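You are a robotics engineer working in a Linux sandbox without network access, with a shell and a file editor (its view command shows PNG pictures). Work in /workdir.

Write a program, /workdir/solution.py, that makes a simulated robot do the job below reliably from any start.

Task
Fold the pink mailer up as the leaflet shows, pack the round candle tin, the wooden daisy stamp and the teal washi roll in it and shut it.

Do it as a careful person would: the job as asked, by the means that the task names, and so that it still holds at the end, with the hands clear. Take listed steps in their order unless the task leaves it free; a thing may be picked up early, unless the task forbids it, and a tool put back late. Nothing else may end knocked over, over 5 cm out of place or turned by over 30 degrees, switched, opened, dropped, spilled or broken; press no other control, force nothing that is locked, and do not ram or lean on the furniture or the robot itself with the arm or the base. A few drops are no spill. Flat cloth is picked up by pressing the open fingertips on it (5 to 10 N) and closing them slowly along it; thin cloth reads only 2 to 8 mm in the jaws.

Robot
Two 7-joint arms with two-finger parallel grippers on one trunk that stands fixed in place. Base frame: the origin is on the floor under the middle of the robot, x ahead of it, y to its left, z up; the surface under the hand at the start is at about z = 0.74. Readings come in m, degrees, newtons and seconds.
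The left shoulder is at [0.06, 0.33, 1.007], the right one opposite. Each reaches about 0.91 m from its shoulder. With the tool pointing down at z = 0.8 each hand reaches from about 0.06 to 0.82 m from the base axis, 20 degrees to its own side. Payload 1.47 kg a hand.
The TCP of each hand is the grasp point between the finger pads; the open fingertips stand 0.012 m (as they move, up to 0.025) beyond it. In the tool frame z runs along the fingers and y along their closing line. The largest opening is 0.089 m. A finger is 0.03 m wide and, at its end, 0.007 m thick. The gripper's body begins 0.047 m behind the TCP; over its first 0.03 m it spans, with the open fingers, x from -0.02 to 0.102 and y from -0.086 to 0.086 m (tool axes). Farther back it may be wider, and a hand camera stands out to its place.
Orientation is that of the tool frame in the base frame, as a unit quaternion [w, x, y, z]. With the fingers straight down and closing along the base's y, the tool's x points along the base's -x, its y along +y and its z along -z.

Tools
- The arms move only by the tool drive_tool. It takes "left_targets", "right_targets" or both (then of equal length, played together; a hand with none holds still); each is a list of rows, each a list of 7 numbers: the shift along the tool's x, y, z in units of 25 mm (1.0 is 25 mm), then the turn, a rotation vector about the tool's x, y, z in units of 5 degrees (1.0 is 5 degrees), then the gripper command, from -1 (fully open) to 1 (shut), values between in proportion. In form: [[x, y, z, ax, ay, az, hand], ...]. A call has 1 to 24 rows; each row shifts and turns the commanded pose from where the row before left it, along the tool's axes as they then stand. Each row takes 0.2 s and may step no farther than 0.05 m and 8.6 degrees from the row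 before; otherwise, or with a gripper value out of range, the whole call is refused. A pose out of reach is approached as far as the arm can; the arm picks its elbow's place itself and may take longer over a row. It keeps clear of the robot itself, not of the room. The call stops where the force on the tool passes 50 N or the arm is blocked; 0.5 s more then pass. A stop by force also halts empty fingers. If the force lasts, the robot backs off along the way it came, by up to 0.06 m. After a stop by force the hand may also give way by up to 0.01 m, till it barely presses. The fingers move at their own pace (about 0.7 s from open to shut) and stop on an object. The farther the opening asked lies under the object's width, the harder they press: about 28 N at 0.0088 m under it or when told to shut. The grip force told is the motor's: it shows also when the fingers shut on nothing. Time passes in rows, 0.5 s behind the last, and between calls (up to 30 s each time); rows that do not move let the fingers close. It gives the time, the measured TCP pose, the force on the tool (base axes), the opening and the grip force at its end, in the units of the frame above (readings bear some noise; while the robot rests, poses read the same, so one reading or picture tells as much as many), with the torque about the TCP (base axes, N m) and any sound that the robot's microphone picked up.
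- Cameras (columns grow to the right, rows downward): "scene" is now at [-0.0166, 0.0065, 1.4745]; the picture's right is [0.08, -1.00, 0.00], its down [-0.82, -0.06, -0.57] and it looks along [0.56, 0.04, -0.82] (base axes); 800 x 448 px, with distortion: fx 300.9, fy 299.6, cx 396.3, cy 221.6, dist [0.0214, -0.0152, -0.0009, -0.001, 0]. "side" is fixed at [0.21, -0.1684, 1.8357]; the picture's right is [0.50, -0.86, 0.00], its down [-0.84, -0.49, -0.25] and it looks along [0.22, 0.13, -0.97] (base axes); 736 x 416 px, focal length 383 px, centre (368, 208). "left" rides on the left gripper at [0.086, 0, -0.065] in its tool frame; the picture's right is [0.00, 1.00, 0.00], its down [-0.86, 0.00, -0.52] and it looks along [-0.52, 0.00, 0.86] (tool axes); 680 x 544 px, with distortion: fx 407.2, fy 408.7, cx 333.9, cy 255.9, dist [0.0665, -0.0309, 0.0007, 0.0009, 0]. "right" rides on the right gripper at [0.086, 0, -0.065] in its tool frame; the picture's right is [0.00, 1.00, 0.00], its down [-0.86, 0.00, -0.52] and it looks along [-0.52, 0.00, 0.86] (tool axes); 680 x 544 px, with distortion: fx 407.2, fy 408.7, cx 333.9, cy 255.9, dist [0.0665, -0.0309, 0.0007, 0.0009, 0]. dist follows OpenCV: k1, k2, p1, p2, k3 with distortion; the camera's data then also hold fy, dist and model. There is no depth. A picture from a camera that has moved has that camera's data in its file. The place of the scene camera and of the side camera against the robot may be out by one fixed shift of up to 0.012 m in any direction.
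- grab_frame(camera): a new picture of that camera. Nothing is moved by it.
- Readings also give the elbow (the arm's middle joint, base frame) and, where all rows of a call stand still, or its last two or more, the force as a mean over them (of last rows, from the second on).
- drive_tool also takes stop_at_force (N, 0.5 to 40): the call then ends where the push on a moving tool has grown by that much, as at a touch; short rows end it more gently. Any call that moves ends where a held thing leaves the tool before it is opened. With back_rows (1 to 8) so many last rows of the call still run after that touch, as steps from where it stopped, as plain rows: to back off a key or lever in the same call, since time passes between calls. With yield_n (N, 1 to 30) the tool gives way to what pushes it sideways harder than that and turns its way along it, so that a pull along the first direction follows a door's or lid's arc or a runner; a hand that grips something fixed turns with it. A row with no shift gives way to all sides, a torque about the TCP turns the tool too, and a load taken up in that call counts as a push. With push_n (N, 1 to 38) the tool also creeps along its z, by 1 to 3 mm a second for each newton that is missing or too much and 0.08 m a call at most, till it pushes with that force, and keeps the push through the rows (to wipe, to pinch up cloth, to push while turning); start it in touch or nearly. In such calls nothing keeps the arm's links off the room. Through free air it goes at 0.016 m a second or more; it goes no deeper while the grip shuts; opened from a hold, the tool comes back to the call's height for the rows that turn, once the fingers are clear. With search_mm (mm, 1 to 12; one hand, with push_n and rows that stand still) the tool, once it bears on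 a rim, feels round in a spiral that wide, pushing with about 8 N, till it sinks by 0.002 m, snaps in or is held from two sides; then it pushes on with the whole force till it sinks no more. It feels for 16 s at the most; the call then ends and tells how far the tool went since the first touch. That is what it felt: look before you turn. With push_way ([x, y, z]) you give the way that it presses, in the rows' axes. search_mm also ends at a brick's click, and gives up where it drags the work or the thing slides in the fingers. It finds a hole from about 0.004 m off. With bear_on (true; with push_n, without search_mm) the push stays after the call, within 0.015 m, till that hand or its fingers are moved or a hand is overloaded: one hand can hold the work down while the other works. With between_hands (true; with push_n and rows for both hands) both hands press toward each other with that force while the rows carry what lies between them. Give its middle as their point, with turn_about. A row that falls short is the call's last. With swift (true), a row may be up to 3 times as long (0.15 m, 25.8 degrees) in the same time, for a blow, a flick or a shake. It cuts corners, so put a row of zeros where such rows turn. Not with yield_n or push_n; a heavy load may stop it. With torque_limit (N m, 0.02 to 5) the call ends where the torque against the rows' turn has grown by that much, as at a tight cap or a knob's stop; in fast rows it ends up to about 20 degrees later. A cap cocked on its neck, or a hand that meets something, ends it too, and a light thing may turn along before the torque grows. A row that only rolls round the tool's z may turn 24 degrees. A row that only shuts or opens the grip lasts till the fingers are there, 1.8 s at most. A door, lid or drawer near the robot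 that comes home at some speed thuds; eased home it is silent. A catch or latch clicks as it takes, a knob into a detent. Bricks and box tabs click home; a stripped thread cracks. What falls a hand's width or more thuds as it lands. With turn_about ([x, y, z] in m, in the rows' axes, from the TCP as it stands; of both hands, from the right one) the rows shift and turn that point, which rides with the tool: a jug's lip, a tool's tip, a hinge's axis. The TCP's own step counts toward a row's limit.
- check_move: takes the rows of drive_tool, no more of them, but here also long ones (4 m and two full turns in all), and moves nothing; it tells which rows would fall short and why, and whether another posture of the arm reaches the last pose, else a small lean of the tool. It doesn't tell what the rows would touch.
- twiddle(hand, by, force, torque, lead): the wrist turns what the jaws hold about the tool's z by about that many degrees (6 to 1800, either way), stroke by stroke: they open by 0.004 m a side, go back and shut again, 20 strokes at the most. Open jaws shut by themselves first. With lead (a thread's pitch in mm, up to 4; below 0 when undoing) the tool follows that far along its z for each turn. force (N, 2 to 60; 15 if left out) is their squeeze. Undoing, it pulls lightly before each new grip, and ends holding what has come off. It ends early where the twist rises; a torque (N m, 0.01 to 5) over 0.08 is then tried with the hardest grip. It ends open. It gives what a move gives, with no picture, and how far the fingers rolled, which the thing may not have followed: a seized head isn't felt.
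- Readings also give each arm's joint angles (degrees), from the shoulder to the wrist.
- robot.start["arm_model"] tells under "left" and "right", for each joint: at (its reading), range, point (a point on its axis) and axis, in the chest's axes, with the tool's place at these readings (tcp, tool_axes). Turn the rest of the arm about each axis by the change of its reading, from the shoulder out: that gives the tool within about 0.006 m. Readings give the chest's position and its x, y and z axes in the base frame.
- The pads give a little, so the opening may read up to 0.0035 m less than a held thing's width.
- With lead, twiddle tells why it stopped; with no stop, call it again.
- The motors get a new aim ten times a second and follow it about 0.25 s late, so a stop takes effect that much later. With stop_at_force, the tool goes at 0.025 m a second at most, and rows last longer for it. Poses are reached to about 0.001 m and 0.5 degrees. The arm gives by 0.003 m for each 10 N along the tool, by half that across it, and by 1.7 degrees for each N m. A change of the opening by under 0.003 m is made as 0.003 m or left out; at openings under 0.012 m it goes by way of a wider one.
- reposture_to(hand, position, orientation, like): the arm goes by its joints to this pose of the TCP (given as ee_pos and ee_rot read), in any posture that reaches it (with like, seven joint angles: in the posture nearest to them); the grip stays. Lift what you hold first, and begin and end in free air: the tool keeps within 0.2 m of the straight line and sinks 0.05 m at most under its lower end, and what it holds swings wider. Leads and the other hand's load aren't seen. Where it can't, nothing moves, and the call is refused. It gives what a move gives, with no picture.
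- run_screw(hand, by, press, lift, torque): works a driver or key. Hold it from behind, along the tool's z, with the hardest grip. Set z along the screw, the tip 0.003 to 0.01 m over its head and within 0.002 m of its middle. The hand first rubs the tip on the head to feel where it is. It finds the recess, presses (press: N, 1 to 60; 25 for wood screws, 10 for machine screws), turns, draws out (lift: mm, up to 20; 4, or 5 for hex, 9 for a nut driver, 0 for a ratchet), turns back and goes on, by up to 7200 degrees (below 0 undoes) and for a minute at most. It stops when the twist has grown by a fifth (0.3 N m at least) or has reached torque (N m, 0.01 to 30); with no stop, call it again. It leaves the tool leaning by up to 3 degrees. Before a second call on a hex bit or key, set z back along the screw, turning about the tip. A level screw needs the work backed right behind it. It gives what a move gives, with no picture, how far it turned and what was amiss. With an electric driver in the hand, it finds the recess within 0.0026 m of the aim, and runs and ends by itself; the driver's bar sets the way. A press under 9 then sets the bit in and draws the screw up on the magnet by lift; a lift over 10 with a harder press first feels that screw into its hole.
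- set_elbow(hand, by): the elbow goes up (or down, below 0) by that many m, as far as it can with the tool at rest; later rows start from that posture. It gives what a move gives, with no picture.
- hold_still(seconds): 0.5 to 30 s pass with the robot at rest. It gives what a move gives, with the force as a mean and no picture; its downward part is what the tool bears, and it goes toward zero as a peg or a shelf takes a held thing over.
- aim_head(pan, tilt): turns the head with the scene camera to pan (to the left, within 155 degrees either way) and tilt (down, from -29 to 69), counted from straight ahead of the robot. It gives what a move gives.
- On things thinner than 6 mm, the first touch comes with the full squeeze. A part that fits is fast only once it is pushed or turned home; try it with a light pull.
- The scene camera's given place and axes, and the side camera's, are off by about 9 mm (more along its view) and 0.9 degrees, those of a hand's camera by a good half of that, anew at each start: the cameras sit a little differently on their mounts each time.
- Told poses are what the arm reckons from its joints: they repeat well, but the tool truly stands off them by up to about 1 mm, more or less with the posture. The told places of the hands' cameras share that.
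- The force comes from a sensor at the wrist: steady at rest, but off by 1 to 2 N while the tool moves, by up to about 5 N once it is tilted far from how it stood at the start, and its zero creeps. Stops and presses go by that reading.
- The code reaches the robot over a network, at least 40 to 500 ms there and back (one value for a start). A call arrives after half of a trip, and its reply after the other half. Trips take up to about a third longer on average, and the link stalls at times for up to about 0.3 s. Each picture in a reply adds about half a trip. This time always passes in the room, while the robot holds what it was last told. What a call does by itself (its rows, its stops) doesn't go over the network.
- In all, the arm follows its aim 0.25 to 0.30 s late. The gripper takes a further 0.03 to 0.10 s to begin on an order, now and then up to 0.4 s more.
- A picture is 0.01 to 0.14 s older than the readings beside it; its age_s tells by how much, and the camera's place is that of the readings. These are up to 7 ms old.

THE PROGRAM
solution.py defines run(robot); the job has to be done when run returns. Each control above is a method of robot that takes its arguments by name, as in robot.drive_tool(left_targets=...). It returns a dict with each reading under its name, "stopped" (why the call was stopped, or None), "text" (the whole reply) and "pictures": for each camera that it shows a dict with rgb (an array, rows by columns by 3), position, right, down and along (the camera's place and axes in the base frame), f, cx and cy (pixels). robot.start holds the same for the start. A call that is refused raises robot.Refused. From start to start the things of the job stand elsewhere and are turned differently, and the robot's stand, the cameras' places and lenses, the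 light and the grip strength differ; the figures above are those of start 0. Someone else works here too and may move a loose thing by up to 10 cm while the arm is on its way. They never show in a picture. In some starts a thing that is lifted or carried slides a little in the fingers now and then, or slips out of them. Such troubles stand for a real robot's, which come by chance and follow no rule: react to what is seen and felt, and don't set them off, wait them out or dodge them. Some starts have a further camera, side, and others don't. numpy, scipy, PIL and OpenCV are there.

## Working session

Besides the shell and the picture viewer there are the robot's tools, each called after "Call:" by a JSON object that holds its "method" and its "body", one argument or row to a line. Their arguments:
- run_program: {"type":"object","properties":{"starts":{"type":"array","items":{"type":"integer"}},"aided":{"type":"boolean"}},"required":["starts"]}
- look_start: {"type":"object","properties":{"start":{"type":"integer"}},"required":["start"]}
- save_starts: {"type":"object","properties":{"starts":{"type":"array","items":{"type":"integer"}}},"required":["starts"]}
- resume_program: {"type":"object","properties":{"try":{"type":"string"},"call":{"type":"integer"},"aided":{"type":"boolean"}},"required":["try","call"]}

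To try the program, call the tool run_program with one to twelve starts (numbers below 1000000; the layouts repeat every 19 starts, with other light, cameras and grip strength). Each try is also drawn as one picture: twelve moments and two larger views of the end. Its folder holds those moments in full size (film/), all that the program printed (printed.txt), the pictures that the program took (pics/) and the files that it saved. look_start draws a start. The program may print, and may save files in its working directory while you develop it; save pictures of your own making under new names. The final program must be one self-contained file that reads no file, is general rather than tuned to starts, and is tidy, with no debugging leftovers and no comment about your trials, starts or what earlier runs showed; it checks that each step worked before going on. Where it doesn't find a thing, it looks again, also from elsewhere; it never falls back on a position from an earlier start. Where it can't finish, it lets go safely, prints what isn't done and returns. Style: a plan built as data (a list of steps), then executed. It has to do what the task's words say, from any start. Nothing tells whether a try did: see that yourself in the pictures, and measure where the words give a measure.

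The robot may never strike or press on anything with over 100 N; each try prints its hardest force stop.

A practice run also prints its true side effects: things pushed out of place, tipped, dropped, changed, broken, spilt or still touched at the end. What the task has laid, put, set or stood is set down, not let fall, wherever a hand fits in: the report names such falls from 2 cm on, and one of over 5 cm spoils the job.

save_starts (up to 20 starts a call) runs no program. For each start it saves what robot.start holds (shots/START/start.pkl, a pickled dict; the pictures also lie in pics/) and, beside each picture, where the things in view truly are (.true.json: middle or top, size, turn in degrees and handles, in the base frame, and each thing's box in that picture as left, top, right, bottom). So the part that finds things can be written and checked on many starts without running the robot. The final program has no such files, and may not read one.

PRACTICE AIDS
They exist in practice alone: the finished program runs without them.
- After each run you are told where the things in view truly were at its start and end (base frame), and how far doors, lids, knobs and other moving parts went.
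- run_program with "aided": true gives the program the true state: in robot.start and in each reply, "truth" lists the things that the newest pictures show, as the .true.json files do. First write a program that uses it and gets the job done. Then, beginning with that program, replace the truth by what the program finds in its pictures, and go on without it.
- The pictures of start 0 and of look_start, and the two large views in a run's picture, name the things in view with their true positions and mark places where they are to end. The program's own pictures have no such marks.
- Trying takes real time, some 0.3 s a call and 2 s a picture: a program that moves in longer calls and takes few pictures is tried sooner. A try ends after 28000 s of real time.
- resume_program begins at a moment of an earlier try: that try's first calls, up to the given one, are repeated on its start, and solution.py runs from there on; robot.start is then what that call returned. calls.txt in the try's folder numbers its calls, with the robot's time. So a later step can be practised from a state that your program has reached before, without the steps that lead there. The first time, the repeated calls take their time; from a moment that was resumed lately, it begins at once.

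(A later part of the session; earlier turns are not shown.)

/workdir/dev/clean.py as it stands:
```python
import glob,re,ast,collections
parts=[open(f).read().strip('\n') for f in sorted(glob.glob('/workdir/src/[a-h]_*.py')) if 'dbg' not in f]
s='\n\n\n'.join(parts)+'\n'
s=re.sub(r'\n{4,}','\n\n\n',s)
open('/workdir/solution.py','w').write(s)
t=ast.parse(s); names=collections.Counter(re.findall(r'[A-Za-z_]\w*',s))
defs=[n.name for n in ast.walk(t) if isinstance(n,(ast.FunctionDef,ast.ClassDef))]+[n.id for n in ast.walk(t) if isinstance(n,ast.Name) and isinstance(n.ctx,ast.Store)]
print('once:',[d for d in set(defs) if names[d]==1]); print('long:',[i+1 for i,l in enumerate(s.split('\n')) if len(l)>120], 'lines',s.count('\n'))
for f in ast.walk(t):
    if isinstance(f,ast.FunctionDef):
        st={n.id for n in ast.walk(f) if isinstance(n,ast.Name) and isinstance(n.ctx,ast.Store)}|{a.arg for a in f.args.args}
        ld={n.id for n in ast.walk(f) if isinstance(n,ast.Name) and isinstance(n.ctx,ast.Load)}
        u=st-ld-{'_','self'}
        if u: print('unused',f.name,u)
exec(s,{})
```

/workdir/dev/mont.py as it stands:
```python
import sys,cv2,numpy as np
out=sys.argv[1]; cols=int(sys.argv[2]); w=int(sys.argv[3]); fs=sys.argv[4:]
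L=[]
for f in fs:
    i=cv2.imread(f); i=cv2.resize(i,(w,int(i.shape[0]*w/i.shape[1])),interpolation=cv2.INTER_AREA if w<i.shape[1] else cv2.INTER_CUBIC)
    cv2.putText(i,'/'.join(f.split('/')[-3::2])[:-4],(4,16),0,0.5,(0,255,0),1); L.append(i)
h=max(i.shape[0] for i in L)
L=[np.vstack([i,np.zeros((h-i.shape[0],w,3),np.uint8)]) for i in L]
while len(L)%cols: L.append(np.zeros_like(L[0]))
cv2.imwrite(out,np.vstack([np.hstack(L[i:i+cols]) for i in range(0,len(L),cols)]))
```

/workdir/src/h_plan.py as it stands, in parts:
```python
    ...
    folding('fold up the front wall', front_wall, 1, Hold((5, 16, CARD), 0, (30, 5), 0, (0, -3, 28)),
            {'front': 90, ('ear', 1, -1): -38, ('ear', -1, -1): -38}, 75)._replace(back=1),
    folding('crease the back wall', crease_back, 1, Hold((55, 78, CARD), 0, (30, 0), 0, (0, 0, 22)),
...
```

Call:
{"method": "resume_program", "body": {
  "try": "106_start12",
  "call": 79,
  "aided": true
}}

```text
start 12: the program ran to its end; ended at 348 s after 101 calls; force stops 1, the hardest at 50 N; side effects: none; picture: runs/111_start12/film.png
truly, at the start (base frame, m): pink mailer middle [0.524, 0.017, 0.741], turned -133.0 degrees; round candle tin middle [0.505, -0.231, 0.751], turned 132.0 degrees; pink mailer inside top [0.527, 0.015, 0.743], turned -133.0 degrees; wooden daisy stamp middle [0.542, 0.431, 0.749], turned 28.0 degrees; washi roll middle [0.613, -0.27, 0.748], turned -155.0 degrees; pink mailer right lid wing middle [0.575, -0.178, 0.741], turned to 0.0 degrees (shut 90.0, open 0.0); pink mailer tuck flap middle [0.707, -0.152, 0.741], turned to -0.0 degrees (shut 90.0, open 0.0); pink mailer lid middle [0.648, -0.098, 0.741], turned to -0.0 degrees (shut 90.0, open 0.0); pink mailer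 right back ear middle [0.504, -0.128, 0.741], turned to 0.0 degrees (shut 90.0, open 0.0); pink mailer back wall middle [0.587, -0.041, 0.741], turned to -0.0 degrees (shut 90.0, open 0.0); pink mailer front wall middle [0.461, 0.075, 0.741], turned to 0.0 degrees (shut 90.0, open 0.0); pink mailer left front ear middle [0.543, 0.162, 0.741], turned to -0.0 degrees (shut 90.0, open 0.0); pink mailer right outer wall middle [0.437, -0.076, 0.741], turned to -0.0 degrees (shut 90.0, open 0.0); pink mailer right wall top middle [0.415, -0.1, 0.741], turned to 0.0 degrees (shut 90.0, open 0.0); pink mailer right inner wall middle [0.394, -0.124, 0.741], turned to 0.0 degrees (shut 90.0, open 0.0); pink mailer left lid wing middle [0.722, -0.019, 0.741], turned to 0.0 degrees (shut 90.0, open 0.0)
truly, at the end (base frame, m): pink mailer middle [0.491, 0.016, 0.741], turned -91.0 degrees; round candle tin middle [0.491, -0.297, 0.751], turned 131.0 degrees; pink mailer inside top [0.495, 0.015, 0.743], turned -91.0 degrees; wooden daisy stamp middle [0.542, 0.431, 0.749], turned 28.0 degrees; washi roll middle [0.61, -0.297, 0.748], turned -155.0 degrees; pink mailer right lid wing middle [0.576, -0.095, 0.847], turned to 1.4 degrees (shut 90.0, open 0.0); pink mailer left lid wing middle [0.581, 0.122, 0.847], turned to 0.2 degrees (shut 90.0, open 0.0); pink mailer tuck flap middle [0.621, 0.013, 0.914], turned to 0.0 degrees (shut 90.0, open 0.0); pink mailer right back ear middle [0.56, -0.101, 0.769], turned to -35.7 degrees (shut 90.0, open 0.0); pink mailer left back ear middle [0.565, 0.129, 0.769], turned to -35.7 degrees (shut 90.0, open 0.0); pink mailer lid middle [0.578, 0.014, 0.846], turned to -30.8 degrees (shut 90.0, open 0.0); pink mailer right inner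 wall middle [0.486, -0.176, 0.742], turned to -0.0 degrees (shut 90.0, open 0.0); pink mailer left inner wall middle [0.495, 0.207, 0.742], turned to -0.0 degrees (shut 90.0, open 0.0); pink mailer left front ear middle [0.42, 0.132, 0.768], turned to -38.5 degrees (shut 90.0, open 0.0); pink mailer right wall top middle [0.487, -0.144, 0.742], turned to 0.0 degrees (shut 90.0, open 0.0); pink mailer left wall top middle [0.494, 0.175, 0.742], turned to 0.0 degrees (shut 90.0, open 0.0)
truly, parts that move: pink mailer right lid wing turns from 90 (shut) to 0 (open) degrees: 0 at the start, 0 to 1.4 on the way, 1.4 at the end; pink mailer tuck flap turns from 90 (shut) to 0 (open) degrees: -0 at the start, -0 to -0 on the way, 0 at the end; pink mailer lid turns from 90 (shut) to 0 (open) degrees: -0 at the start, -65.6 to 9.3 on the way, -30.8 at the end; pink mailer right back ear turns from 90 (shut) to 0 (open) degrees: 0 at the start, -64.7 to 0.1 on the way, -35.7 at the end; pink mailer back wall turns from 90 (shut) to 0 (open) degrees: -0 at the start, -0 to 156.7 on the way, 88.5 at the end; pink mailer front wall turns from 90 (shut) to 0 (open) degrees: 0 at the start, 0 to 160.4 on the way, 87 at the end; pink mailer left front ear turns from 90 (shut) to 0 (open) degrees: -0 at the start, -75.8 to -0 on the way, -38.5 at the end; pink mailer right outer wall turns from 90 (shut) to 0 (open) degrees: -0 at the start, -0 to 2.4 on the way, 0.1 at the end
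```

```bash
cd /workdir && python3 dev/clean.py; cut -c1-150 $(ls -d runs/* | tail -1)/log.txt
```

```text
once: []
long: [] lines 1708
#79 1 slide the blank to the table's edge
 #81 [457, 18, -89] err [-1.8, 1.0, -0.5]  
   #81 tin scene [488, -296, 740] s=0.66 ('err', [-3, 1, 0], '')
   #81 roll scene [606, -296, 740] s=0.55 ('err', [-4, 1, 0], '')
   #81 stamp scene [546, 430, 740] s=0.90 ('err', [4, -1, 0], 0)
 #89 [457, 18, -89] err [-0.7, 0.7, -0.3]  
 #98 [448, 15, -90] err [-0.7, 0.6, -0.3]  
#98 2 fold up the front wall
 #101 [448, 15, -90] err [-0.5, 0.6, -0.2]  
 #108 [448, 15, -90] err [-0.6, 0.8, -0.2]  
   ease left [-2, 0, 29] [-1, -1, 25]
 #125 [451, 15, -89] err [-0.6, 0.2, -0.5] eRF=-39 eLF=-39 F=91 
#125 3 crease the back wall
 #129 [451, 15, -89] err [-0.1, 0.2, -0.4]  
 #136 [451, 15, -89] err [-0.2, 0.2, -0.4]  
   ease left [1, 0, 23] [0, 0, 26]
 #149 [494, 15, -91] err [-0.5, -0.7, -0.2] F=87(92) ~B=15 ~floor=14
#149 4 fold up the back wall
 #153 [494, 15, -91] err [-0.1, -1.1, -0.1] B=15 
 #160 [492, 15, -91] err [0.2, 0.4, -0.1]  
   ease left [-1, 1, 30] [0, 0, 25]
 #180 [491, 16, -91] err [0.4, 0.6, -0.6] eRB=-36 eLB=-36 lid=-31 ~B=89 ~floor=0
#180 end
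```

```bash
cd /workdir && for f in runs/0[89]*/log.txt runs/10*/log.txt; do grep -B1 " 3 crease the back" $f | head -1 | grep -oE "[ ~]F=[0-9()]+" ; done | sort | uniq -c | tr '\n' ' '; sed -i "s/('ear', -1, -1): -38}, 75)/('ear', -1, -1): -38}, 80)/" src/h_plan.py; python3 dev/clean.py
```

```text
      1  F=85       1  F=86       6  F=87       1  F=88       1  F=88(92)       1 ~F=88       1 ~F=89       7 ~F=90       2 ~F=91       1 ~F=92 once: []
long: [] lines 1708
```

Call:
{"method": "run_program", "body": {
  "starts": [31,28,30,32,33,34]
}}

```text
start 31: the program ran to its end; ended at 875 s after 512 calls; force stops 0; side effects: none; picture: runs/112_start31/film.png
truly, at the start (base frame, m): pink mailer middle [0.524, 0.017, 0.741], turned -133.0 degrees; round candle tin middle [0.505, -0.231, 0.751], turned 132.0 degrees; pink mailer inside top [0.527, 0.015, 0.743], turned -133.0 degrees; wooden daisy stamp middle [0.542, 0.431, 0.749], turned 28.0 degrees; washi roll middle [0.613, -0.27, 0.748], turned -155.0 degrees; pink mailer right lid wing middle [0.575, -0.178, 0.741], turned to 0.0 degrees (shut 90.0, open 0.0); pink mailer front wall middle [0.461, 0.075, 0.741], turned to 0.0 degrees (shut 90.0, open 0.0); pink mailer left front ear middle [0.543, 0.162, 0.741], turned to -0.0 degrees (shut 90.0, open 0.0); pink mailer right back ear middle [0.504, -0.128, 0.741], turned to 0.0 degrees (shut 90.0, open 0.0); pink mailer tuck flap middle [0.707, -0.152, 0.741], turned to -0.0 degrees (shut 90.0, open 0.0); pink mailer lid middle [0.648, -0.098, 0.741], turned to -0.0 degrees (shut 90.0, open 0.0); pink mailer left outer wall middle [0.61, 0.111, 0.741], turned to -0.0 degrees (shut 90.0, open 0.0); pink mailer right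 front ear middle [0.38, -0.014, 0.741], turned to -0.0 degrees (shut 90.0, open 0.0); pink mailer left wall top middle [0.632, 0.135, 0.741], turned to 0.0 degrees (shut 90.0, open 0.0); pink mailer right inner wall middle [0.394, -0.124, 0.741], turned to 0.0 degrees (shut 90.0, open 0.0); pink mailer left inner wall middle [0.654, 0.158, 0.741], turned to 0.0 degrees (shut 90.0, open 0.0)
truly, at the end (base frame, m): pink mailer middle [0.495, 0.012, 0.741], turned -94.0 degrees; round candle tin middle [0.496, 0.061, 0.754], turned 98.0 degrees; pink mailer inside top [0.499, 0.012, 0.743], turned -94.0 degrees; washi roll middle [0.489, -0.041, 0.751], turned -174.0 degrees; pink mailer right wall top middle [0.489, -0.083, 0.799], turned to 92.0 degrees (shut 90.0, open 0.0); pink mailer left wall top middle [0.501, 0.107, 0.799], turned to 93.7 degrees (shut 90.0, open 0.0); pink mailer right lid wing middle [0.49, -0.075, 0.776], turned to 88.9 degrees (shut 90.0, open 0.0); pink mailer left lid wing middle [0.501, 0.099, 0.776], turned to 89.2 degrees (shut 90.0, open 0.0); pink mailer left outer wall middle [0.502, 0.11, 0.771], turned to 89.5 degrees (shut 90.0, open 0.0); pink mailer right outer wall middle [0.489, -0.086, 0.771], turned to 89.5 degrees (shut 90.0, open 0.0); pink mailer right back ear middle [0.52, -0.085, 0.769], turned to 89.5 degrees (shut 90.0, open 0.0); pink mailer right inner wall middle [0.489, -0.079, 0.771], turned to 87.3 degrees (shut 90.0, open 0.0); pink mailer left inner wall middle [0.501, 0.103, 0.771], turned to 85.6 degrees (shut 90.0, open 0.0); pink mailer left back ear middle [0.532, 0.105, 0.769], turned to 89.5 degrees (shut 90.0, open 0.0); pink mailer left front ear middle [0.469, 0.109, 0.77], turned to 89.5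 degrees (shut 90.0, open 0.0); pink mailer right front ear middle [0.457, -0.081, 0.77], turned to 89.5 degrees (shut 90.0, open 0.0)
truly, parts that move: pink mailer right lid wing turns from 90 (shut) to 0 (open) degrees: 0 at the start, 0 to 172 on the way, 88.9 at the end; pink mailer front wall turns from 90 (shut) to 0 (open) degrees: 0 at the start, 0 to 160.1 on the way, 89.2 at the end; pink mailer left front ear turns from 90 (shut) to 0 (open) degrees: -0 at the start, -74.6 to 163.4 on the way, 89.5 at the end; pink mailer right back ear turns from 90 (shut) to 0 (open) degrees: 0 at the start, -66 to 159.6 on the way, 89.5 at the end; pink mailer tuck flap turns from 90 (shut) to 0 (open) degrees: -0 at the start, -0 to 108.5 on the way, 88.5 at the end; pink mailer lid turns from 90 (shut) to 0 (open) degrees: -0 at the start, -66.1 to 91.1 on the way, 91.1 at the end; pink mailer left outer wall turns from 90 (shut) to 0 (open) degrees: -0 at the start, -0 to 90.4 on the way, 89.5 at the end; pink mailer right front ear turns from 90 (shut) to 0 (open) degrees: -0 at the start, -74.6 to 157.9 on the way, 89.5 at the end
The mailer is packed and shut.

start 28: the program ran to its end; ended at 1093 s after 540 calls; force stops 0; side effects: none; picture: runs/112_start28/film.png
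truly, at the start (base frame, m): pink mailer middle [0.549, 0.147, 0.741], turned 51.0 degrees; round candle tin middle [0.352, -0.011, 0.751], turned -62.0 degrees; pink mailer inside top [0.546, 0.149, 0.743], turned 51.0 degrees; wooden daisy stamp middle [0.468, 0.546, 0.749], turned -15.0 degrees; washi roll middle [0.454, -0.148, 0.748], turned -155.0 degrees; pink mailer left inner wall middle [0.428, -0.002, 0.741], turned to 0.0 degrees (shut 90.0, open 0.0); pink mailer left wall top middle [0.448, 0.023, 0.741], turned to 0.0 degrees (shut 90.0, open 0.0); pink mailer left front ear middle [0.539, 0.0, 0.741], turned to -0.0 degrees (shut 90.0, open 0.0); pink mailer left outer wall middle [0.469, 0.048, 0.741], turned to -0.0 degrees (shut 90.0, open 0.0); pink mailer tuck flap middle [0.355, 0.304, 0.741], turned to -0.0 degrees (shut 90.0, open 0.0); pink mailer left back ear middle [0.408, 0.107, 0.741], turned to 0.0 degrees (shut 90.0, open 0.0); pink mailer lid middle [0.418, 0.253, 0.741], turned to -0.0 degrees (shut 90.0, open 0.0); pink mailer right lid wing middle [0.485, 0.338, 0.741], turned to 0.0 degrees (shut 90.0, open 0.0); washi roll middle [0.42, 0.46, 0.748], turned 0.0 degrees; pink mailer front wall middle [0.615, 0.093, 0.741], turned to 0.0 degrees (shut 90.0, open 0.0); pink mailer back wall middle [0.483, 0.201, 0.741], turned to -0.0 degrees (shut 90.0, open 0.0)
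truly, at the end (base frame, m): pink mailer middle [0.495, 0.02, 0.741], turned -93.0 degrees; round candle tin middle [0.495, 0.067, 0.754], turned -37.0 degrees; pink mailer inside top [0.499, 0.019, 0.743], turned -93.0 degrees; wooden daisy stamp middle [0.492, 0.02, 0.752], turned -5.0 degrees; washi roll middle [0.488, -0.034, 0.751], turned 126.0 degrees; pink mailer left wall top middle [0.501, 0.115, 0.799], turned to 92.4 degrees (shut 90.0, open 0.0); pink mailer right wall top middle [0.489, -0.076, 0.799], turned to 93.6 degrees (shut 90.0, open 0.0); pink mailer right lid wing middle [0.49, -0.067, 0.776], turned to 89.7 degrees (shut 90.0, open 0.0); pink mailer left outer wall middle [0.501, 0.118, 0.771], turned to 89.5 degrees (shut 90.0, open 0.0); pink mailer left lid wing middle [0.501, 0.106, 0.776], turned to 90.3 degrees (shut 90.0, open 0.0); pink mailer right outer wall middle [0.489, -0.079, 0.771], turned to 89.5 degrees (shut 90.0, open 0.0); pink mailer left inner wall middle [0.5, 0.111, 0.771], turned to 86.9 degrees (shut 90.0, open 0.0); pink mailer right inner wall middle [0.489, -0.072, 0.771], turned to 85.7 degrees (shut 90.0, open 0.0); pink mailer left back ear middle [0.532, 0.113, 0.769], turned to 89.5 degrees (shut 90.0, open 0.0); pink mailer left front ear middle [0.469, 0.116, 0.769], turned to 89.5 degrees (shut 90.0, open 0.0); pink mailer right front ear middle [0.457, -0.073, 0.769], turned to 89.5 degrees (shut 90.0, open 0.0)
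truly, parts that move: pink mailer left inner wall turns from 90 (shut) to 0 (open) degrees: 0 at the start, 0 to 108.3 on the way, 86.9 at the end; pink mailer left wall top turns from 90 (shut) to 0 (open) degrees: 0 at the start, 0 to 99.2 on the way, 92.4 at the end; pink mailer left front ear turns from 90 (shut) to 0 (open) degrees: -0 at the start, -73.3 to 161.8 on the way, 89.5 at the end; pink mailer left outer wall turns from 90 (shut) to 0 (open) degrees: -0 at the start, -0 to 90.4 on the way, 89.5 at the end; pink mailer tuck flap turns from 90 (shut) to 0 (open) degrees: -0 at the start, -0 to 107.6 on the way, 88.3 at the end; pink mailer left back ear turns from 90 (shut) to 0 (open) degrees: 0 at the start, -66.7 to 161.8 on the way, 89.5 at the end; pink mailer lid turns from 90 (shut) to 0 (open) degrees: -0 at the start, -65.5 to 91.3 on the way, 91.3 at the end; pink mailer right lid wing turns from 90 (shut) to 0 (open) degrees: 0 at the start, 0 to 172 on the way, 89.7 at the end
The mailer is packed and shut.

start 30: the program ran to its end; ended at 1039 s after 572 calls; force stops 1, the hardest at 50 N; side effects: none; picture: runs/112_start30/film.png
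truly, at the start (base frame, m): pink mailer middle [0.483, -0.113, 0.741], turned -77.0 degrees; round candle tin middle [0.626, -0.289, 0.751], turned 100.0 degrees; pink mailer inside top [0.486, -0.112, 0.743], turned -77.0 degrees; wooden daisy stamp middle [0.54, 0.377, 0.749], turned 7.0 degrees; washi roll middle [0.392, -0.318, 0.748], turned -69.0 degrees; pink mailer left inner wall middle [0.44, 0.074, 0.741], turned to 0.0 degrees (shut 90.0, open 0.0); pink mailer left wall top middle [0.447, 0.043, 0.741], turned to 0.0 degrees (shut 90.0, open 0.0); pink mailer left outer wall middle [0.454, 0.011, 0.741], turned to -0.0 degrees (shut 90.0, open 0.0); pink mailer left back ear middle [0.538, 0.023, 0.741], turned to 0.0 degrees (shut 90.0, open 0.0); pink mailer right inner wall middle [0.525, -0.3, 0.741], turned to 0.0 degrees (shut 90.0, open 0.0); pink mailer right wall top middle [0.518, -0.269, 0.741], turned to 0.0 degrees (shut 90.0, open 0.0); pink mailer left lid wing middle [0.625, 0.03, 0.741], turned to 0.0 degrees (shut 90.0, open 0.0); pink mailer left front ear middle [0.374, -0.015, 0.741], turned to -0.0 degrees (shut 90.0, open 0.0); pink mailer right outer wall middle [0.511, -0.237, 0.741], turned to -0.0 degrees (shut 90.0, open 0.0); pink mailer right back ear middle [0.591, -0.211, 0.741], turned to 0.0 degrees (shut 90.0, open 0.0); pink mailer right front ear middle [0.427, -0.248, 0.741], turned to -0.0 degrees (shut 90.0, open 0.0)
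truly, at the end (base frame, m): pink mailer middle [0.498, -0.072, 0.741], turned -93.0 degrees; round candle tin middle [0.497, -0.023, 0.754], turned 82.0 degrees; pink mailer inside top [0.502, -0.072, 0.743], turned -93.0 degrees; wooden daisy stamp middle [0.494, -0.074, 0.752], turned -3.0 degrees; washi roll middle [0.492, -0.122, 0.751], turned -115.0 degrees; pink mailer left wall top middle [0.502, 0.023, 0.8], turned to 90.3 degrees (shut 90.0, open 0.0); pink mailer right wall top middle [0.494, -0.167, 0.799], turned to 93.6 degrees (shut 90.0, open 0.0); pink mailer right lid wing middle [0.494, -0.159, 0.776], turned to 89.5 degrees (shut 90.0, open 0.0); pink mailer left lid wing middle [0.502, 0.015, 0.776], turned to 89.7 degrees (shut 90.0, open 0.0); pink mailer left outer wall middle [0.502, 0.026, 0.771], turned to 89.5 degrees (shut 90.0, open 0.0); pink mailer right outer wall middle [0.493, -0.171, 0.771], turned to 89.5 degrees (shut 90.0, open 0.0); pink mailer right back ear middle [0.525, -0.168, 0.769], turned to 89.5 degrees (shut 90.0, open 0.0); pink mailer left inner wall middle [0.502, 0.019, 0.771], turned to 89.0 degrees (shut 90.0, open 0.0); pink mailer right inner wall middle [0.494, -0.163, 0.771], turned to 85.7 degrees (shut 90.0, open 0.0); pink mailer left back ear middle [0.533, 0.022, 0.769], turned to 89.5 degrees (shut 90.0, open 0.0); pink mailer left front ear middle [0.47, 0.024, 0.769], turned to 89.5 degrees (shut 90.0, open 0.0)
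truly, parts that move: pink mailer left inner wall turns from 90 (shut) to 0 (open) degrees: 0 at the start, 0 to 109.8 on the way, 89 at the end; pink mailer left wall top turns from 90 (shut) to 0 (open) degrees: 0 at the start, 0 to 99.6 on the way, 90.3 at the end; pink mailer left outer wall turns from 90 (shut) to 0 (open) degrees: -0 at the start, -0 to 90.4 on the way, 89.5 at the end; pink mailer left back ear turns from 90 (shut) to 0 (open) degrees: 0 at the start, -64.4 to 159.8 on the way, 89.5 at the end; pink mailer right inner wall turns from 90 (shut) to 0 (open) degrees: 0 at the start, 0 to 109.7 on the way, 85.7 at the end; pink mailer right wall top turns from 90 (shut) to 0 (open) degrees: 0 at the start, 0 to 98.3 on the way, 93.6 at the end; pink mailer left lid wing turns from 90 (shut) to 0 (open) degrees: 0 at the start, 0 to 172 on the way, 89.7 at the end; pink mailer left front ear turns from 90 (shut) to 0 (open) degrees: -0 at the start, -77.1 to 159.4 on the way, 89.5 at the end
fold and lock the right side: stopped in row 1 (left hand): the force on the tool passed its limit at 50 N (the readings are from after the stop); the commanded pose is now the measured one
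fold and lock the right side: not so yet
The mailer is packed and shut.

start 32: the program ran to its end; ended at 895 s after 484 calls; force stops 0; side effects: none; picture: runs/112_start32/film.png
truly, at the start (base frame, m): pink mailer middle [0.463, -0.062, 0.741], turned -90.0 degrees; round candle tin middle [0.562, -0.467, 0.751], turned 81.0 degrees; pink mailer inside top [0.467, -0.062, 0.743], turned -90.0 degrees; wooden daisy stamp middle [0.63, 0.256, 0.749], turned 46.0 degrees; washi roll middle [0.709, -0.289, 0.748], turned 30.0 degrees; pink mailer left outer wall middle [0.464, 0.066, 0.741], turned to -0.0 degrees (shut 90.0, open 0.0); pink mailer left wall top middle [0.464, 0.098, 0.741], turned to 0.0 degrees (shut 90.0, open 0.0); pink mailer left inner wall middle [0.465, 0.13, 0.741], turned to 0.0 degrees (shut 90.0, open 0.0); pink mailer left front ear middle [0.38, 0.059, 0.741], turned to -0.0 degrees (shut 90.0, open 0.0); pink mailer left back ear middle [0.548, 0.058, 0.741], turned to 0.0 degrees (shut 90.0, open 0.0); pink mailer front wall middle [0.378, -0.061, 0.741], turned to -0.0 degrees (shut 90.0, open 0.0); pink mailer back wall middle [0.549, -0.062, 0.741], turned to -0.0 degrees (shut 90.0, open 0.0); pink mailer left lid wing middle [0.634, 0.045, 0.741], turned to 0.0 degrees (shut 90.0, open 0.0); washi roll middle [0.47, 0.26, 0.748], turned 0.0 degrees; pink mailer lid middle [0.633, -0.063, 0.741], turned to -0.0 degrees (shut 90.0, open 0.0); pink mailer right front ear middle [0.378, -0.181, 0.741], turned to -0.0 degrees (shut 90.0, open 0.0)
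truly, at the end (base frame, m): pink mailer middle [0.491, -0.073, 0.741], turned -94.0 degrees; round candle tin middle [0.492, -0.023, 0.754], turned 4.0 degrees; pink mailer inside top [0.495, -0.074, 0.743], turned -94.0 degrees; wooden daisy stamp middle [0.488, -0.073, 0.752], turned 175.0 degrees; washi roll middle [0.484, -0.125, 0.751], turned 12.0 degrees; pink mailer left wall top middle [0.497, 0.022, 0.799], turned to 92.7 degrees (shut 90.0, open 0.0); pink mailer right wall top middle [0.485, -0.168, 0.799], turned to 93.7 degrees (shut 90.0, open 0.0); pink mailer right lid wing middle [0.485, -0.16, 0.776], turned to 89.5 degrees (shut 90.0, open 0.0); pink mailer left lid wing middle [0.497, 0.014, 0.776], turned to 89.6 degrees (shut 90.0, open 0.0); pink mailer left outer wall middle [0.498, 0.025, 0.771], turned to 89.5 degrees (shut 90.0, open 0.0); pink mailer right outer wall middle [0.484, -0.172, 0.771], turned to 89.5 degrees (shut 90.0, open 0.0); pink mailer right back ear middle [0.516, -0.17, 0.769], turned to 89.5 degrees (shut 90.0, open 0.0); pink mailer left inner wall middle [0.497, 0.018, 0.771], turned to 86.6 degrees (shut 90.0, open 0.0); pink mailer right inner wall middle [0.485, -0.165, 0.771], turned to 85.6 degrees (shut 90.0, open 0.0); pink mailer left back ear middle [0.528, 0.019, 0.769], turned to 89.5 degrees (shut 90.0, open 0.0); pink mailer left front ear middle [0.465, 0.024, 0.77], turned to 89.5 degrees (shut 90.0, open 0.0)
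truly, parts that move: pink mailer left outer wall turns from 90 (shut) to 0 (open) degrees: -0 at the start, -0 to 90.4 on the way, 89.5 at the end; pink mailer left wall top turns from 90 (shut) to 0 (open) degrees: 0 at the start, 0 to 99.3 on the way, 92.7 at the end; pink mailer left inner wall turns from 90 (shut) to 0 (open) degrees: 0 at the start, 0 to 108.6 on the way, 86.6 at the end; pink mailer left front ear turns from 90 (shut) to 0 (open) degrees: -0 at the start, -74.9 to 164.5 on the way, 89.5 at the end; pink mailer left back ear turns from 90 (shut) to 0 (open) degrees: 0 at the start, -65 to 162.9 on the way, 89.5 at the end; pink mailer front wall turns from 90 (shut) to 0 (open) degrees: -0 at the start, -0 to 160.2 on the way, 89.2 at the end; pink mailer back wall turns from 90 (shut) to 0 (open) degrees: -0 at the start, -0 to 156.8 on the way, 91.2 at the end; pink mailer left lid wing turns from 90 (shut) to 0 (open) degrees: 0 at the start, 0 to 172 on the way, 89.6 at the end
The mailer is packed and shut.

start 33: the program ran to its end; ended at 1085 s after 580 calls; force stops 0; side effects: none; picture: runs/112_start33/film.png
truly, at the start (base frame, m): pink mailer middle [0.481, -0.044, 0.741], turned -124.0 degrees; round candle tin middle [0.475, -0.315, 0.751], turned -46.0 degrees; pink mailer inside top [0.485, -0.047, 0.743], turned -124.0 degrees; wooden daisy stamp middle [0.417, 0.154, 0.749], turned 101.0 degrees; washi roll middle [0.583, -0.313, 0.748], turned -174.0 degrees; pink mailer right inner wall middle [0.375, -0.204, 0.741], turned to 0.0 degrees (shut 90.0, open 0.0); pink mailer front wall middle [0.411, 0.003, 0.741], turned to 0.0 degrees (shut 90.0, open 0.0); pink mailer right wall top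 middle [0.393, -0.177, 0.741], turned to 0.0 degrees (shut 90.0, open 0.0); pink mailer left front ear middle [0.478, 0.102, 0.741], turned to -0.0 degrees (shut 90.0, open 0.0); pink mailer right outer wall middle [0.411, -0.15, 0.741], turned to -0.0 degrees (shut 90.0, open 0.0); pink mailer right back ear middle [0.485, -0.191, 0.741], turned to 0.0 degrees (shut 90.0, open 0.0); pink mailer right front ear middle [0.345, -0.097, 0.741], turned to -0.0 degrees (shut 90.0, open 0.0); pink mailer left outer wall middle [0.552, 0.062, 0.741], turned to -0.0 degrees (shut 90.0, open 0.0); pink mailer left wall top middle [0.57, 0.089, 0.741], turned to 0.0 degrees (shut 90.0, open 0.0); pink mailer right lid wing middle [0.563, -0.229, 0.741], turned to 0.0 degrees (shut 90.0, open 0.0); pink mailer left inner wall middle [0.588, 0.115, 0.741], turned to 0.0 degrees (shut 90.0, open 0.0)
truly, at the end (base frame, m): pink mailer middle [0.491, -0.07, 0.741], turned -92.0 degrees; round candle tin middle [0.489, -0.022, 0.754], turned -92.0 degrees; pink mailer inside top [0.495, -0.07, 0.743], turned -92.0 degrees; wooden daisy stamp middle [0.488, -0.071, 0.752], turned 178.0 degrees; washi roll middle [0.486, -0.123, 0.751], turned 139.0 degrees; pink mailer right wall top middle [0.488, -0.165, 0.799], turned to 93.0 degrees (shut 90.0, open 0.0); pink mailer left wall top middle [0.495, 0.025, 0.799], turned to 90.7 degrees (shut 90.0, open 0.0); pink mailer right lid wing middle [0.489, -0.157, 0.776], turned to 90.2 degrees (shut 90.0, open 0.0); pink mailer right outer wall middle [0.488, -0.169, 0.771], turned to 89.5 degrees (shut 90.0, open 0.0); pink mailer left lid wing middle [0.495, 0.017, 0.776], turned to 90.3 degrees (shut 90.0, open 0.0); pink mailer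 left outer wall middle [0.495, 0.028, 0.771], turned to 89.5 degrees (shut 90.0, open 0.0); pink mailer right back ear middle [0.519, -0.166, 0.769], turned to 89.5 degrees (shut 90.0, open 0.0); pink mailer right inner wall middle [0.488, -0.162, 0.771], turned to 86.2 degrees (shut 90.0, open 0.0); pink mailer left inner wall middle [0.495, 0.021, 0.771], turned to 88.6 degrees (shut 90.0, open 0.0); pink mailer left back ear middle [0.526, 0.024, 0.769], turned to 89.5 degrees (shut 90.0, open 0.0); pink mailer left front ear middle [0.463, 0.026, 0.769], turned to 89.5 degrees (shut 90.0, open 0.0)
truly, parts that move: pink mailer right inner wall turns from 90 (shut) to 0 (open) degrees: 0 at the start, 0 to 109.9 on the way, 86.2 at the end; pink mailer front wall turns from 90 (shut) to 0 (open) degrees: 0 at the start, 0 to 160.8 on the way, 89.3 at the end; pink mailer right wall top turns from 90 (shut) to 0 (open) degrees: 0 at the start, 0 to 98.5 on the way, 93 at the end; pink mailer left front ear turns from 90 (shut) to 0 (open) degrees: -0 at the start, -76.3 to 161.2 on the way, 89.5 at the end; pink mailer right outer wall turns from 90 (shut) to 0 (open) degrees: -0 at the start, -0 to 90.4 on the way, 89.5 at the end; pink mailer right back ear turns from 90 (shut) to 0 (open) degrees: 0 at the start, -65.6 to 158.4 on the way, 89.5 at the end; pink mailer right front ear turns from 90 (shut) to 0 (open) degrees: -0 at the start, -76.3 to 160.2 on the way, 89.5 at the end; pink mailer left outer wall turns from 90 (shut) to 0 (open) degrees: -0 at the start, -0 to 90.4 on the way, 89.5 at the end
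The mailer is packed and shut.

start 34: the program ran to its end; ended at 932 s after 514 calls; force stops 0; side effects: none; picture: runs/112_start34/film.png
truly, at the start (base frame, m): pink mailer middle [0.546, 0.126, 0.741], turned -87.0 degrees; round candle tin middle [0.84, -0.039, 0.751], turned 75.0 degrees; pink mailer inside top [0.55, 0.126, 0.743], turned -87.0 degrees; wooden daisy stamp middle [0.56, 0.546, 0.749], turned 143.0 degrees; washi roll middle [0.562, -0.23, 0.748], turned -161.0 degrees; pink mailer left front ear middle [0.455, 0.24, 0.741], turned to -0.0 degrees (shut 90.0, open 0.0); pink mailer right front ear middle [0.469, 0.001, 0.741], turned to -0.0 degrees (shut 90.0, open 0.0); pink mailer left outer wall middle [0.538, 0.253, 0.741], turned to -0.0 degrees (shut 90.0, open 0.0); pink mailer left wall top middle [0.536, 0.285, 0.741], turned to 0.0 degrees (shut 90.0, open 0.0); pink mailer front wall middle [0.461, 0.121, 0.741], turned to -0.0 degrees (shut 90.0, open 0.0); pink mailer left inner wall middle [0.534, 0.317, 0.741], turned to 0.0 degrees (shut 90.0, open 0.0); pink mailer right inner wall middle [0.558, -0.065, 0.741], turned to 0.0 degrees (shut 90.0, open 0.0); pink mailer right wall top middle [0.556, -0.034, 0.741], turned to 0.0 degrees (shut 90.0, open 0.0); pink mailer right outer wall middle [0.554, -0.001, 0.741], turned to -0.0 degrees (shut 90.0, open 0.0); washi roll middle [0.57, 0.41, 0.748], turned 0.0 degrees; pink mailer left back ear middle [0.623, 0.251, 0.741], turned to 0.0 degrees (shut 90.0, open 0.0)
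truly, at the end (base frame, m): pink mailer middle [0.53, 0.001, 0.741], turned -90.0 degrees; round candle tin middle [0.526, 0.05, 0.754], turned 18.0 degrees; pink mailer inside top [0.534, 0.001, 0.743], turned -90.0 degrees; wooden daisy stamp middle [0.526, -0.001, 0.752], turned 179.0 degrees; washi roll middle [0.528, -0.05, 0.751], turned 140.0 degrees; pink mailer right wall top middle [0.53, -0.094, 0.799], turned to 91.9 degrees (shut 90.0, open 0.0); pink mailer left wall top middle [0.531, 0.096, 0.799], turned to 94.0 degrees (shut 90.0, open 0.0); pink mailer right lid wing middle [0.53, -0.086, 0.776], turned to 89.7 degrees (shut 90.0, open 0.0); pink mailer right outer wall middle [0.53, -0.097, 0.771], turned to 89.5 degrees (shut 90.0, open 0.0); pink mailer left lid wing middle [0.531, 0.088, 0.776], turned to 89.5 degrees (shut 90.0, open 0.0); pink mailer left outer wall middle [0.531, 0.1, 0.771], turned to 89.5 degrees (shut 90.0, open 0.0); pink mailer right back ear middle [0.561, -0.094, 0.769], turned to 89.5 degrees (shut 90.0, open 0.0); pink mailer right inner wall middle [0.53, -0.09, 0.771], turned to 87.4 degrees (shut 90.0, open 0.0); pink mailer left back ear middle [0.562, 0.096, 0.769], turned to 89.5 degrees (shut 90.0, open 0.0); pink mailer left inner wall middle [0.531, 0.093, 0.771], turned to 85.3 degrees (shut 90.0, open 0.0); pink mailer right front ear middle [0.498, -0.094, 0.77], turned to 89.5 degrees (shut 90.0, open 0.0)
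truly, parts that move: pink mailer left front ear turns from 90 (shut) to 0 (open) degrees: -0 at the start, -73.4 to 161 on the way, 89.5 at the end; pink mailer right front ear turns from 90 (shut) to 0 (open) degrees: -0 at the start, -73.4 to 157.3 on the way, 89.5 at the end; pink mailer left outer wall turns from 90 (shut) to 0 (open) degrees: -0 at the start, -0 to 90.4 on the way, 89.5 at the end; pink mailer left wall top turns from 90 (shut) to 0 (open) degrees: 0 at the start, 0 to 99.4 on the way, 94 at the end; pink mailer front wall turns from 90 (shut) to 0 (open) degrees: -0 at the start, -0 to 159.7 on the way, 89.2 at the end; pink mailer left inner wall turns from 90 (shut) to 0 (open) degrees: 0 at the start, 0 to 109 on the way, 85.3 at the end; pink mailer right inner wall turns from 90 (shut) to 0 (open) degrees: 0 at the start, 0 to 109.9 on the way, 87.4 at the end; pink mailer right wall top turns from 90 (shut) to 0 (open) degrees: 0 at the start, 0 to 93.1 on the way, 91.9 at the end
The mailer is packed and shut.
```

```bash
cd /workdir; ls; ls -t runs 2>/dev/null | head; ls -dt */ | head -20
```

```text
__pycache__
dev
old
pics
runs
shots
solution.py
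src
start0
v
112_start33
112_start28
112_start30
112_start32
112_start34
112_start31
111_start12
110_start12
109_start12
108_start12
runs/
src/
__pycache__/
old/
v/
dev/
shots/
pics/
start0/
```

```bash
cd /workdir; for s in 31 28 30 32 33 34; do echo == $s; ls runs/112_start$s; ls runs/112_start$s/pics | grep png | tail -12 | tr '\n' ' '; echo; cat runs/112_start$s/printed.txt | tail -15; done; cat src/h_plan.py
```

```text
== 31
calls.txt
film
film.png
pics
printed.txt
solution.py
504_left.png 505_scene.png 514_left.png 515_right.png 516_scene.png 518_right.png 519_scene.png 525_right.png 526_scene.png 542_left.png 543_right.png 544_scene.png 
The mailer is packed and shut.
== 28
calls.txt
film
film.png
pics
printed.txt
solution.py
536_left.png 537_scene.png 546_left.png 547_right.png 548_scene.png 550_right.png 551_scene.png 557_right.png 558_scene.png 574_left.png 575_right.png 576_scene.png 
The mailer is packed and shut.
== 30
calls.txt
film
film.png
pics
printed.txt
solution.py
565_left.png 566_scene.png 575_left.png 576_right.png 577_scene.png 579_right.png 580_scene.png 586_right.png 587_scene.png 606_left.png 607_right.png 608_scene.png 
fold and lock the right side: stopped in row 1 (left hand): the force on the tool passed its limit at 50 N (the readings are from after the stop); the commanded pose is now the measured one
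fold and lock the right side: not so yet
The mailer is packed and shut.
== 32
calls.txt
film
film.png
pics
printed.txt
solution.py
475_left.png 476_scene.png 485_left.png 486_right.png 487_scene.png 489_right.png 490_scene.png 496_right.png 497_scene.png 516_left.png 517_right.png 518_scene.png 
The mailer is packed and shut.
== 33
calls.txt
film
film.png
pics
printed.txt
solution.py
584_left.png 585_right.png 586_scene.png 588_right.png 589_scene.png 595_right.png 596_scene.png 612_left.png 613_left.png 614_left.png 615_right.png 616_scene.png 
The mailer is packed and shut.
== 34
calls.txt
film
film.png
pics
printed.txt
solution.py
506_left.png 507_scene.png 516_left.png 517_right.png 518_scene.png 520_right.png 521_scene.png 527_right.png 528_scene.png 545_left.png 546_right.png 547_scene.png 
The mailer is packed and shut.


# ---------------------------------------------------------------- the plan

# A fold: the hand that works, how the other one holds, the angles that it leaves, and the least for the first.
Fold = namedtuple('Fold', 'act side hold result least')
# A step: what does it, what checks it, their arguments, and how many steps to go back for another try.
Step = namedtuple('Step', 'title act check subject back', defaults=((), 0))

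ON_FLOOR = Hold((35, 0, CARD), 0, (22, 0), 13, (0, 0, 24))
BEFORE_LID = Hold((12, 0, CARD), 270, (0, 0), 0, (0, 0, 28))


def fold(job, how):
    if how.hold:
        hold_down(job, -how.side, how.hold)
    how.act(job, how.side)


def folded(job, how):
    """Whether the mailer looks more like the fold done than half done or not begun, and far enough so."""
    before = {name: job.angles_before.get(name, 0.0) for name in how.result}
    job.inspect(*({name: before[name] + share * (angle - before[name]) for name, angle in how.result.items()}
                  for share in (1, 0.5, 0)))
    return job.angles[next(iter(how.result))] >= how.least and (how.act is not side_wall or how.side in job.locked)


def folding(title, *how):
    return Step(title, fold, folded, (Fold(*how),))


def rolled_over(side):
    return {('outer', side): 90, ('top', side): 92, ('inner', side): 87}


def bring_to_edge(job):
    make_room(job)
    slide_to_edge(job)


PLAN = [
    Step('find the mailer', survey, lambda job: job.desk is not None),
    Step("slide the blank to the table's edge", bring_to_edge, at_the_edge),
    folding('fold up the front wall', front_wall, 1, Hold((5, 16, CARD), 0, (30, 5), 0, (0, -3, 28)),
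            {'front': 90, ('ear', 1, -1): -38, ('ear', -1, -1): -38}, 80)._replace(back=1),
    folding('crease the back wall', crease_back, 1, Hold((55, 78, CARD), 0, (30, 0), 0, (0, 0, 22)),
            {'back': 16, 'floor': 16}, 9),
    folding('fold up the back wall', back_wall, 1, Hold((-30, -13, CARD), 270, (0, -20), 0, (0, 2, 28)),
            {'back': 90, 'floor': 0, 'lid': -33, ('ear', 1, 1): -36, ('ear', -1, 1): -36}, 82),
    *(folding(f'fold in the {HAND[side]} {name} ear', act, side, ON_FLOOR, {('ear', side, end): 85}, 60)
      for side in (-1, 1) for name, act, end in (('front', front_ear, -1), ('back', back_ear, 1))),
    folding('crease the right side', crease_side, 1, None, {('outer', 1): 22}, 12),
    folding('set the back wall upright', back_upright, -1, BEFORE_LID, {'back': 90}, 84),
    folding('fold and lock the right side', side_wall, 1, ON_FLOOR, rolled_over(1), 82)._replace(back=1),
    folding('crease the left side', crease_side, -1, None, {('outer', -1): 22}, 12),
    folding('fold and lock the left side', side_wall, -1, ON_FLOOR, rolled_over(-1), 82),
    *(folding(f'fold the {HAND[side]} wing', wing, side, BEFORE_LID, {('wing', side): 89, 'lid': -28}, 78)
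      for side in (1, -1)),
    folding('fold the tuck flap', tuck_flap, 1, Hold((15, -10, CARD), 270, (8, -20), 0, (0, 0, 28)),
            {'tuck': 53, 'lid': -35}, 40),
    *(Step(f'pack the {KINDS[name].title}', pack, packed, (name,)) for name in BERTHS),
    folding('shut the lid', shut, 1, Hold((106, 0, WALL + 0.5), 0, (20, 0), 64, (0, 0, 24)),
            {'lid': 90, 'tuck': 88}, 85),
]
TRIES = 4


def put_back(job):
    """Set the load down where it was taken up."""
    rig, (side, _, taken_at) = job.rig, job.load
    high = shifted(rig.aim[side], (TABLE + 110 - rig.aim[side].p[2]) * UP)
    carry(job, high, *glide(side, high, shifted(taken_at, 78 * UP)))
    touch_down(job, taken_at)
    let_stand(job, 9, 75)


def let_go(job):
    """After a trouble: set a load down again, and draw the hands back from the work."""
    rig = job.rig
    if job.load and rig.opening(job.load.side) > KINDS[job.load.name].length - 5:
        attempt(job, 'put back', put_back)
    job.load = None
    for side in sorted(HAND, key=lambda side: side in rig.bearing):
        if side in rig.bearing:
            rig.ease(side)
        elif rig.aim[side].p[2] < TABLE + 230:
            way = rig.pose(side)._replace(gap=min(rig.opening(side) + 12, OPEN))
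            rig.move(side, way)
            rig.move(side, shifted(way, -70 * way.R[:, 2]), step=10)


def attempt(job, title, action, *arguments):
    """What an action gives, or False where it ran into trouble."""
    try:
        return action(job, *arguments)
    except (Trouble, job.rig.robot.Refused) as trouble:
        print(f'{title}: {trouble}')
        return False


def execute(job, plan):
    """Do the steps in order, each till its check holds; gives the steps that are left undone."""
    number, failures = 0, Counter()
    while number < len(plan) and failures[number] < TRIES:
        step = plan[number]
        job.angles_before, job.failed = dict(job.angles), failures[number]
        if attempt(job, step.title, step.act, *step.subject) is False:
            attempt(job, step.title, let_go)
        if attempt(job, step.title, step.check, *step.subject):
            number += 1
        else:
            print(f'{step.title}: not so yet')
            failures[number] += 1
            number -= step.back if failures[number] < TRIES else 0
    return plan[number:]


def run(robot):
    job = Job(robot)
    undone = execute(job, PLAN)
    if undone:
        attempt(job, 'let go', let_go)
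    print('Not done: ' + '; '.join(step.title for step in undone) if undone else 'The mailer is packed and shut.')
```

```bash
cd /workdir; ls runs/112_start31/pics | grep png | tail -50 | tr '\n' ' '; echo; F=""; for s in 31 28 30 32 33 34; do F="$F $(ls runs/112_start$s/pics/*_right.png | tail -1)"; done; python3 dev/mont.py v/b.png 3 520 $F; F=""; for s in 31 28 30 32 33 34; do F="$F $(ls runs/112_start$s/pics/*_left.png | tail -1)"; done; python3 dev/mont.py v/c.png 3 520 $F
```

```text
357_scene.png 383_left.png 384_right.png 385_scene.png 388_right.png 389_scene.png 395_right.png 396_scene.png 408_left.png 409_right.png 410_scene.png 413_left.png 414_scene.png 420_left.png 421_scene.png 432_left.png 433_right.png 434_scene.png 437_right.png 438_scene.png 444_right.png 445_scene.png 457_left.png 458_right.png 459_scene.png 461_right.png 466_left.png 467_scene.png 476_left.png 477_right.png 478_scene.png 480_left.png 485_right.png 486_scene.png 495_left.png 496_right.png 497_scene.png 499_right.png 504_left.png 505_scene.png 514_left.png 515_right.png 516_scene.png 518_right.png 519_scene.png 525_right.png 526_scene.png 542_left.png 543_right.png 544_scene.png 
```

View /workdir/v/b.png

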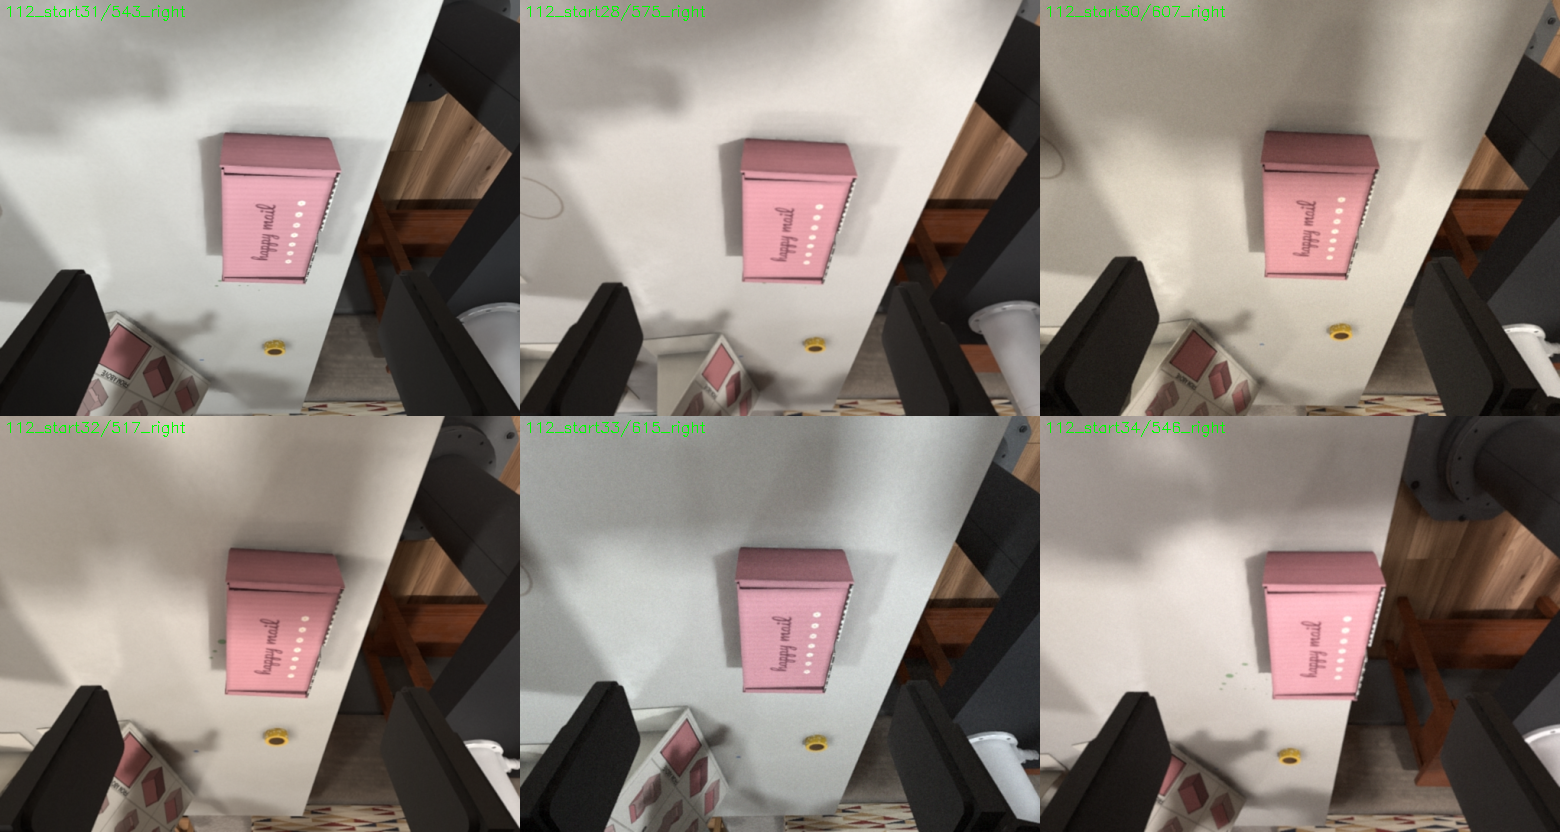

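```bash
cd /workdir; python3 dev/mont.py v/b.png 3 520 runs/112_start31/pics/515_right.png runs/112_start28/pics/547_right.png runs/112_start30/pics/576_right.png runs/112_start32/pics/486_right.png runs/112_start33/pics/585_right.png runs/112_start34/pics/517_right.png; python3 dev/mont.py v/c.png 3 520 runs/112_start31/pics/514_left.png runs/112_start28/pics/546_left.png runs/112_start30/pics/575_left.png runs/112_start32/pics/485_left.png runs/112_start33/pics/584_left.png runs/112_start34/pics/516_left.png
```

```text
(no output)
```

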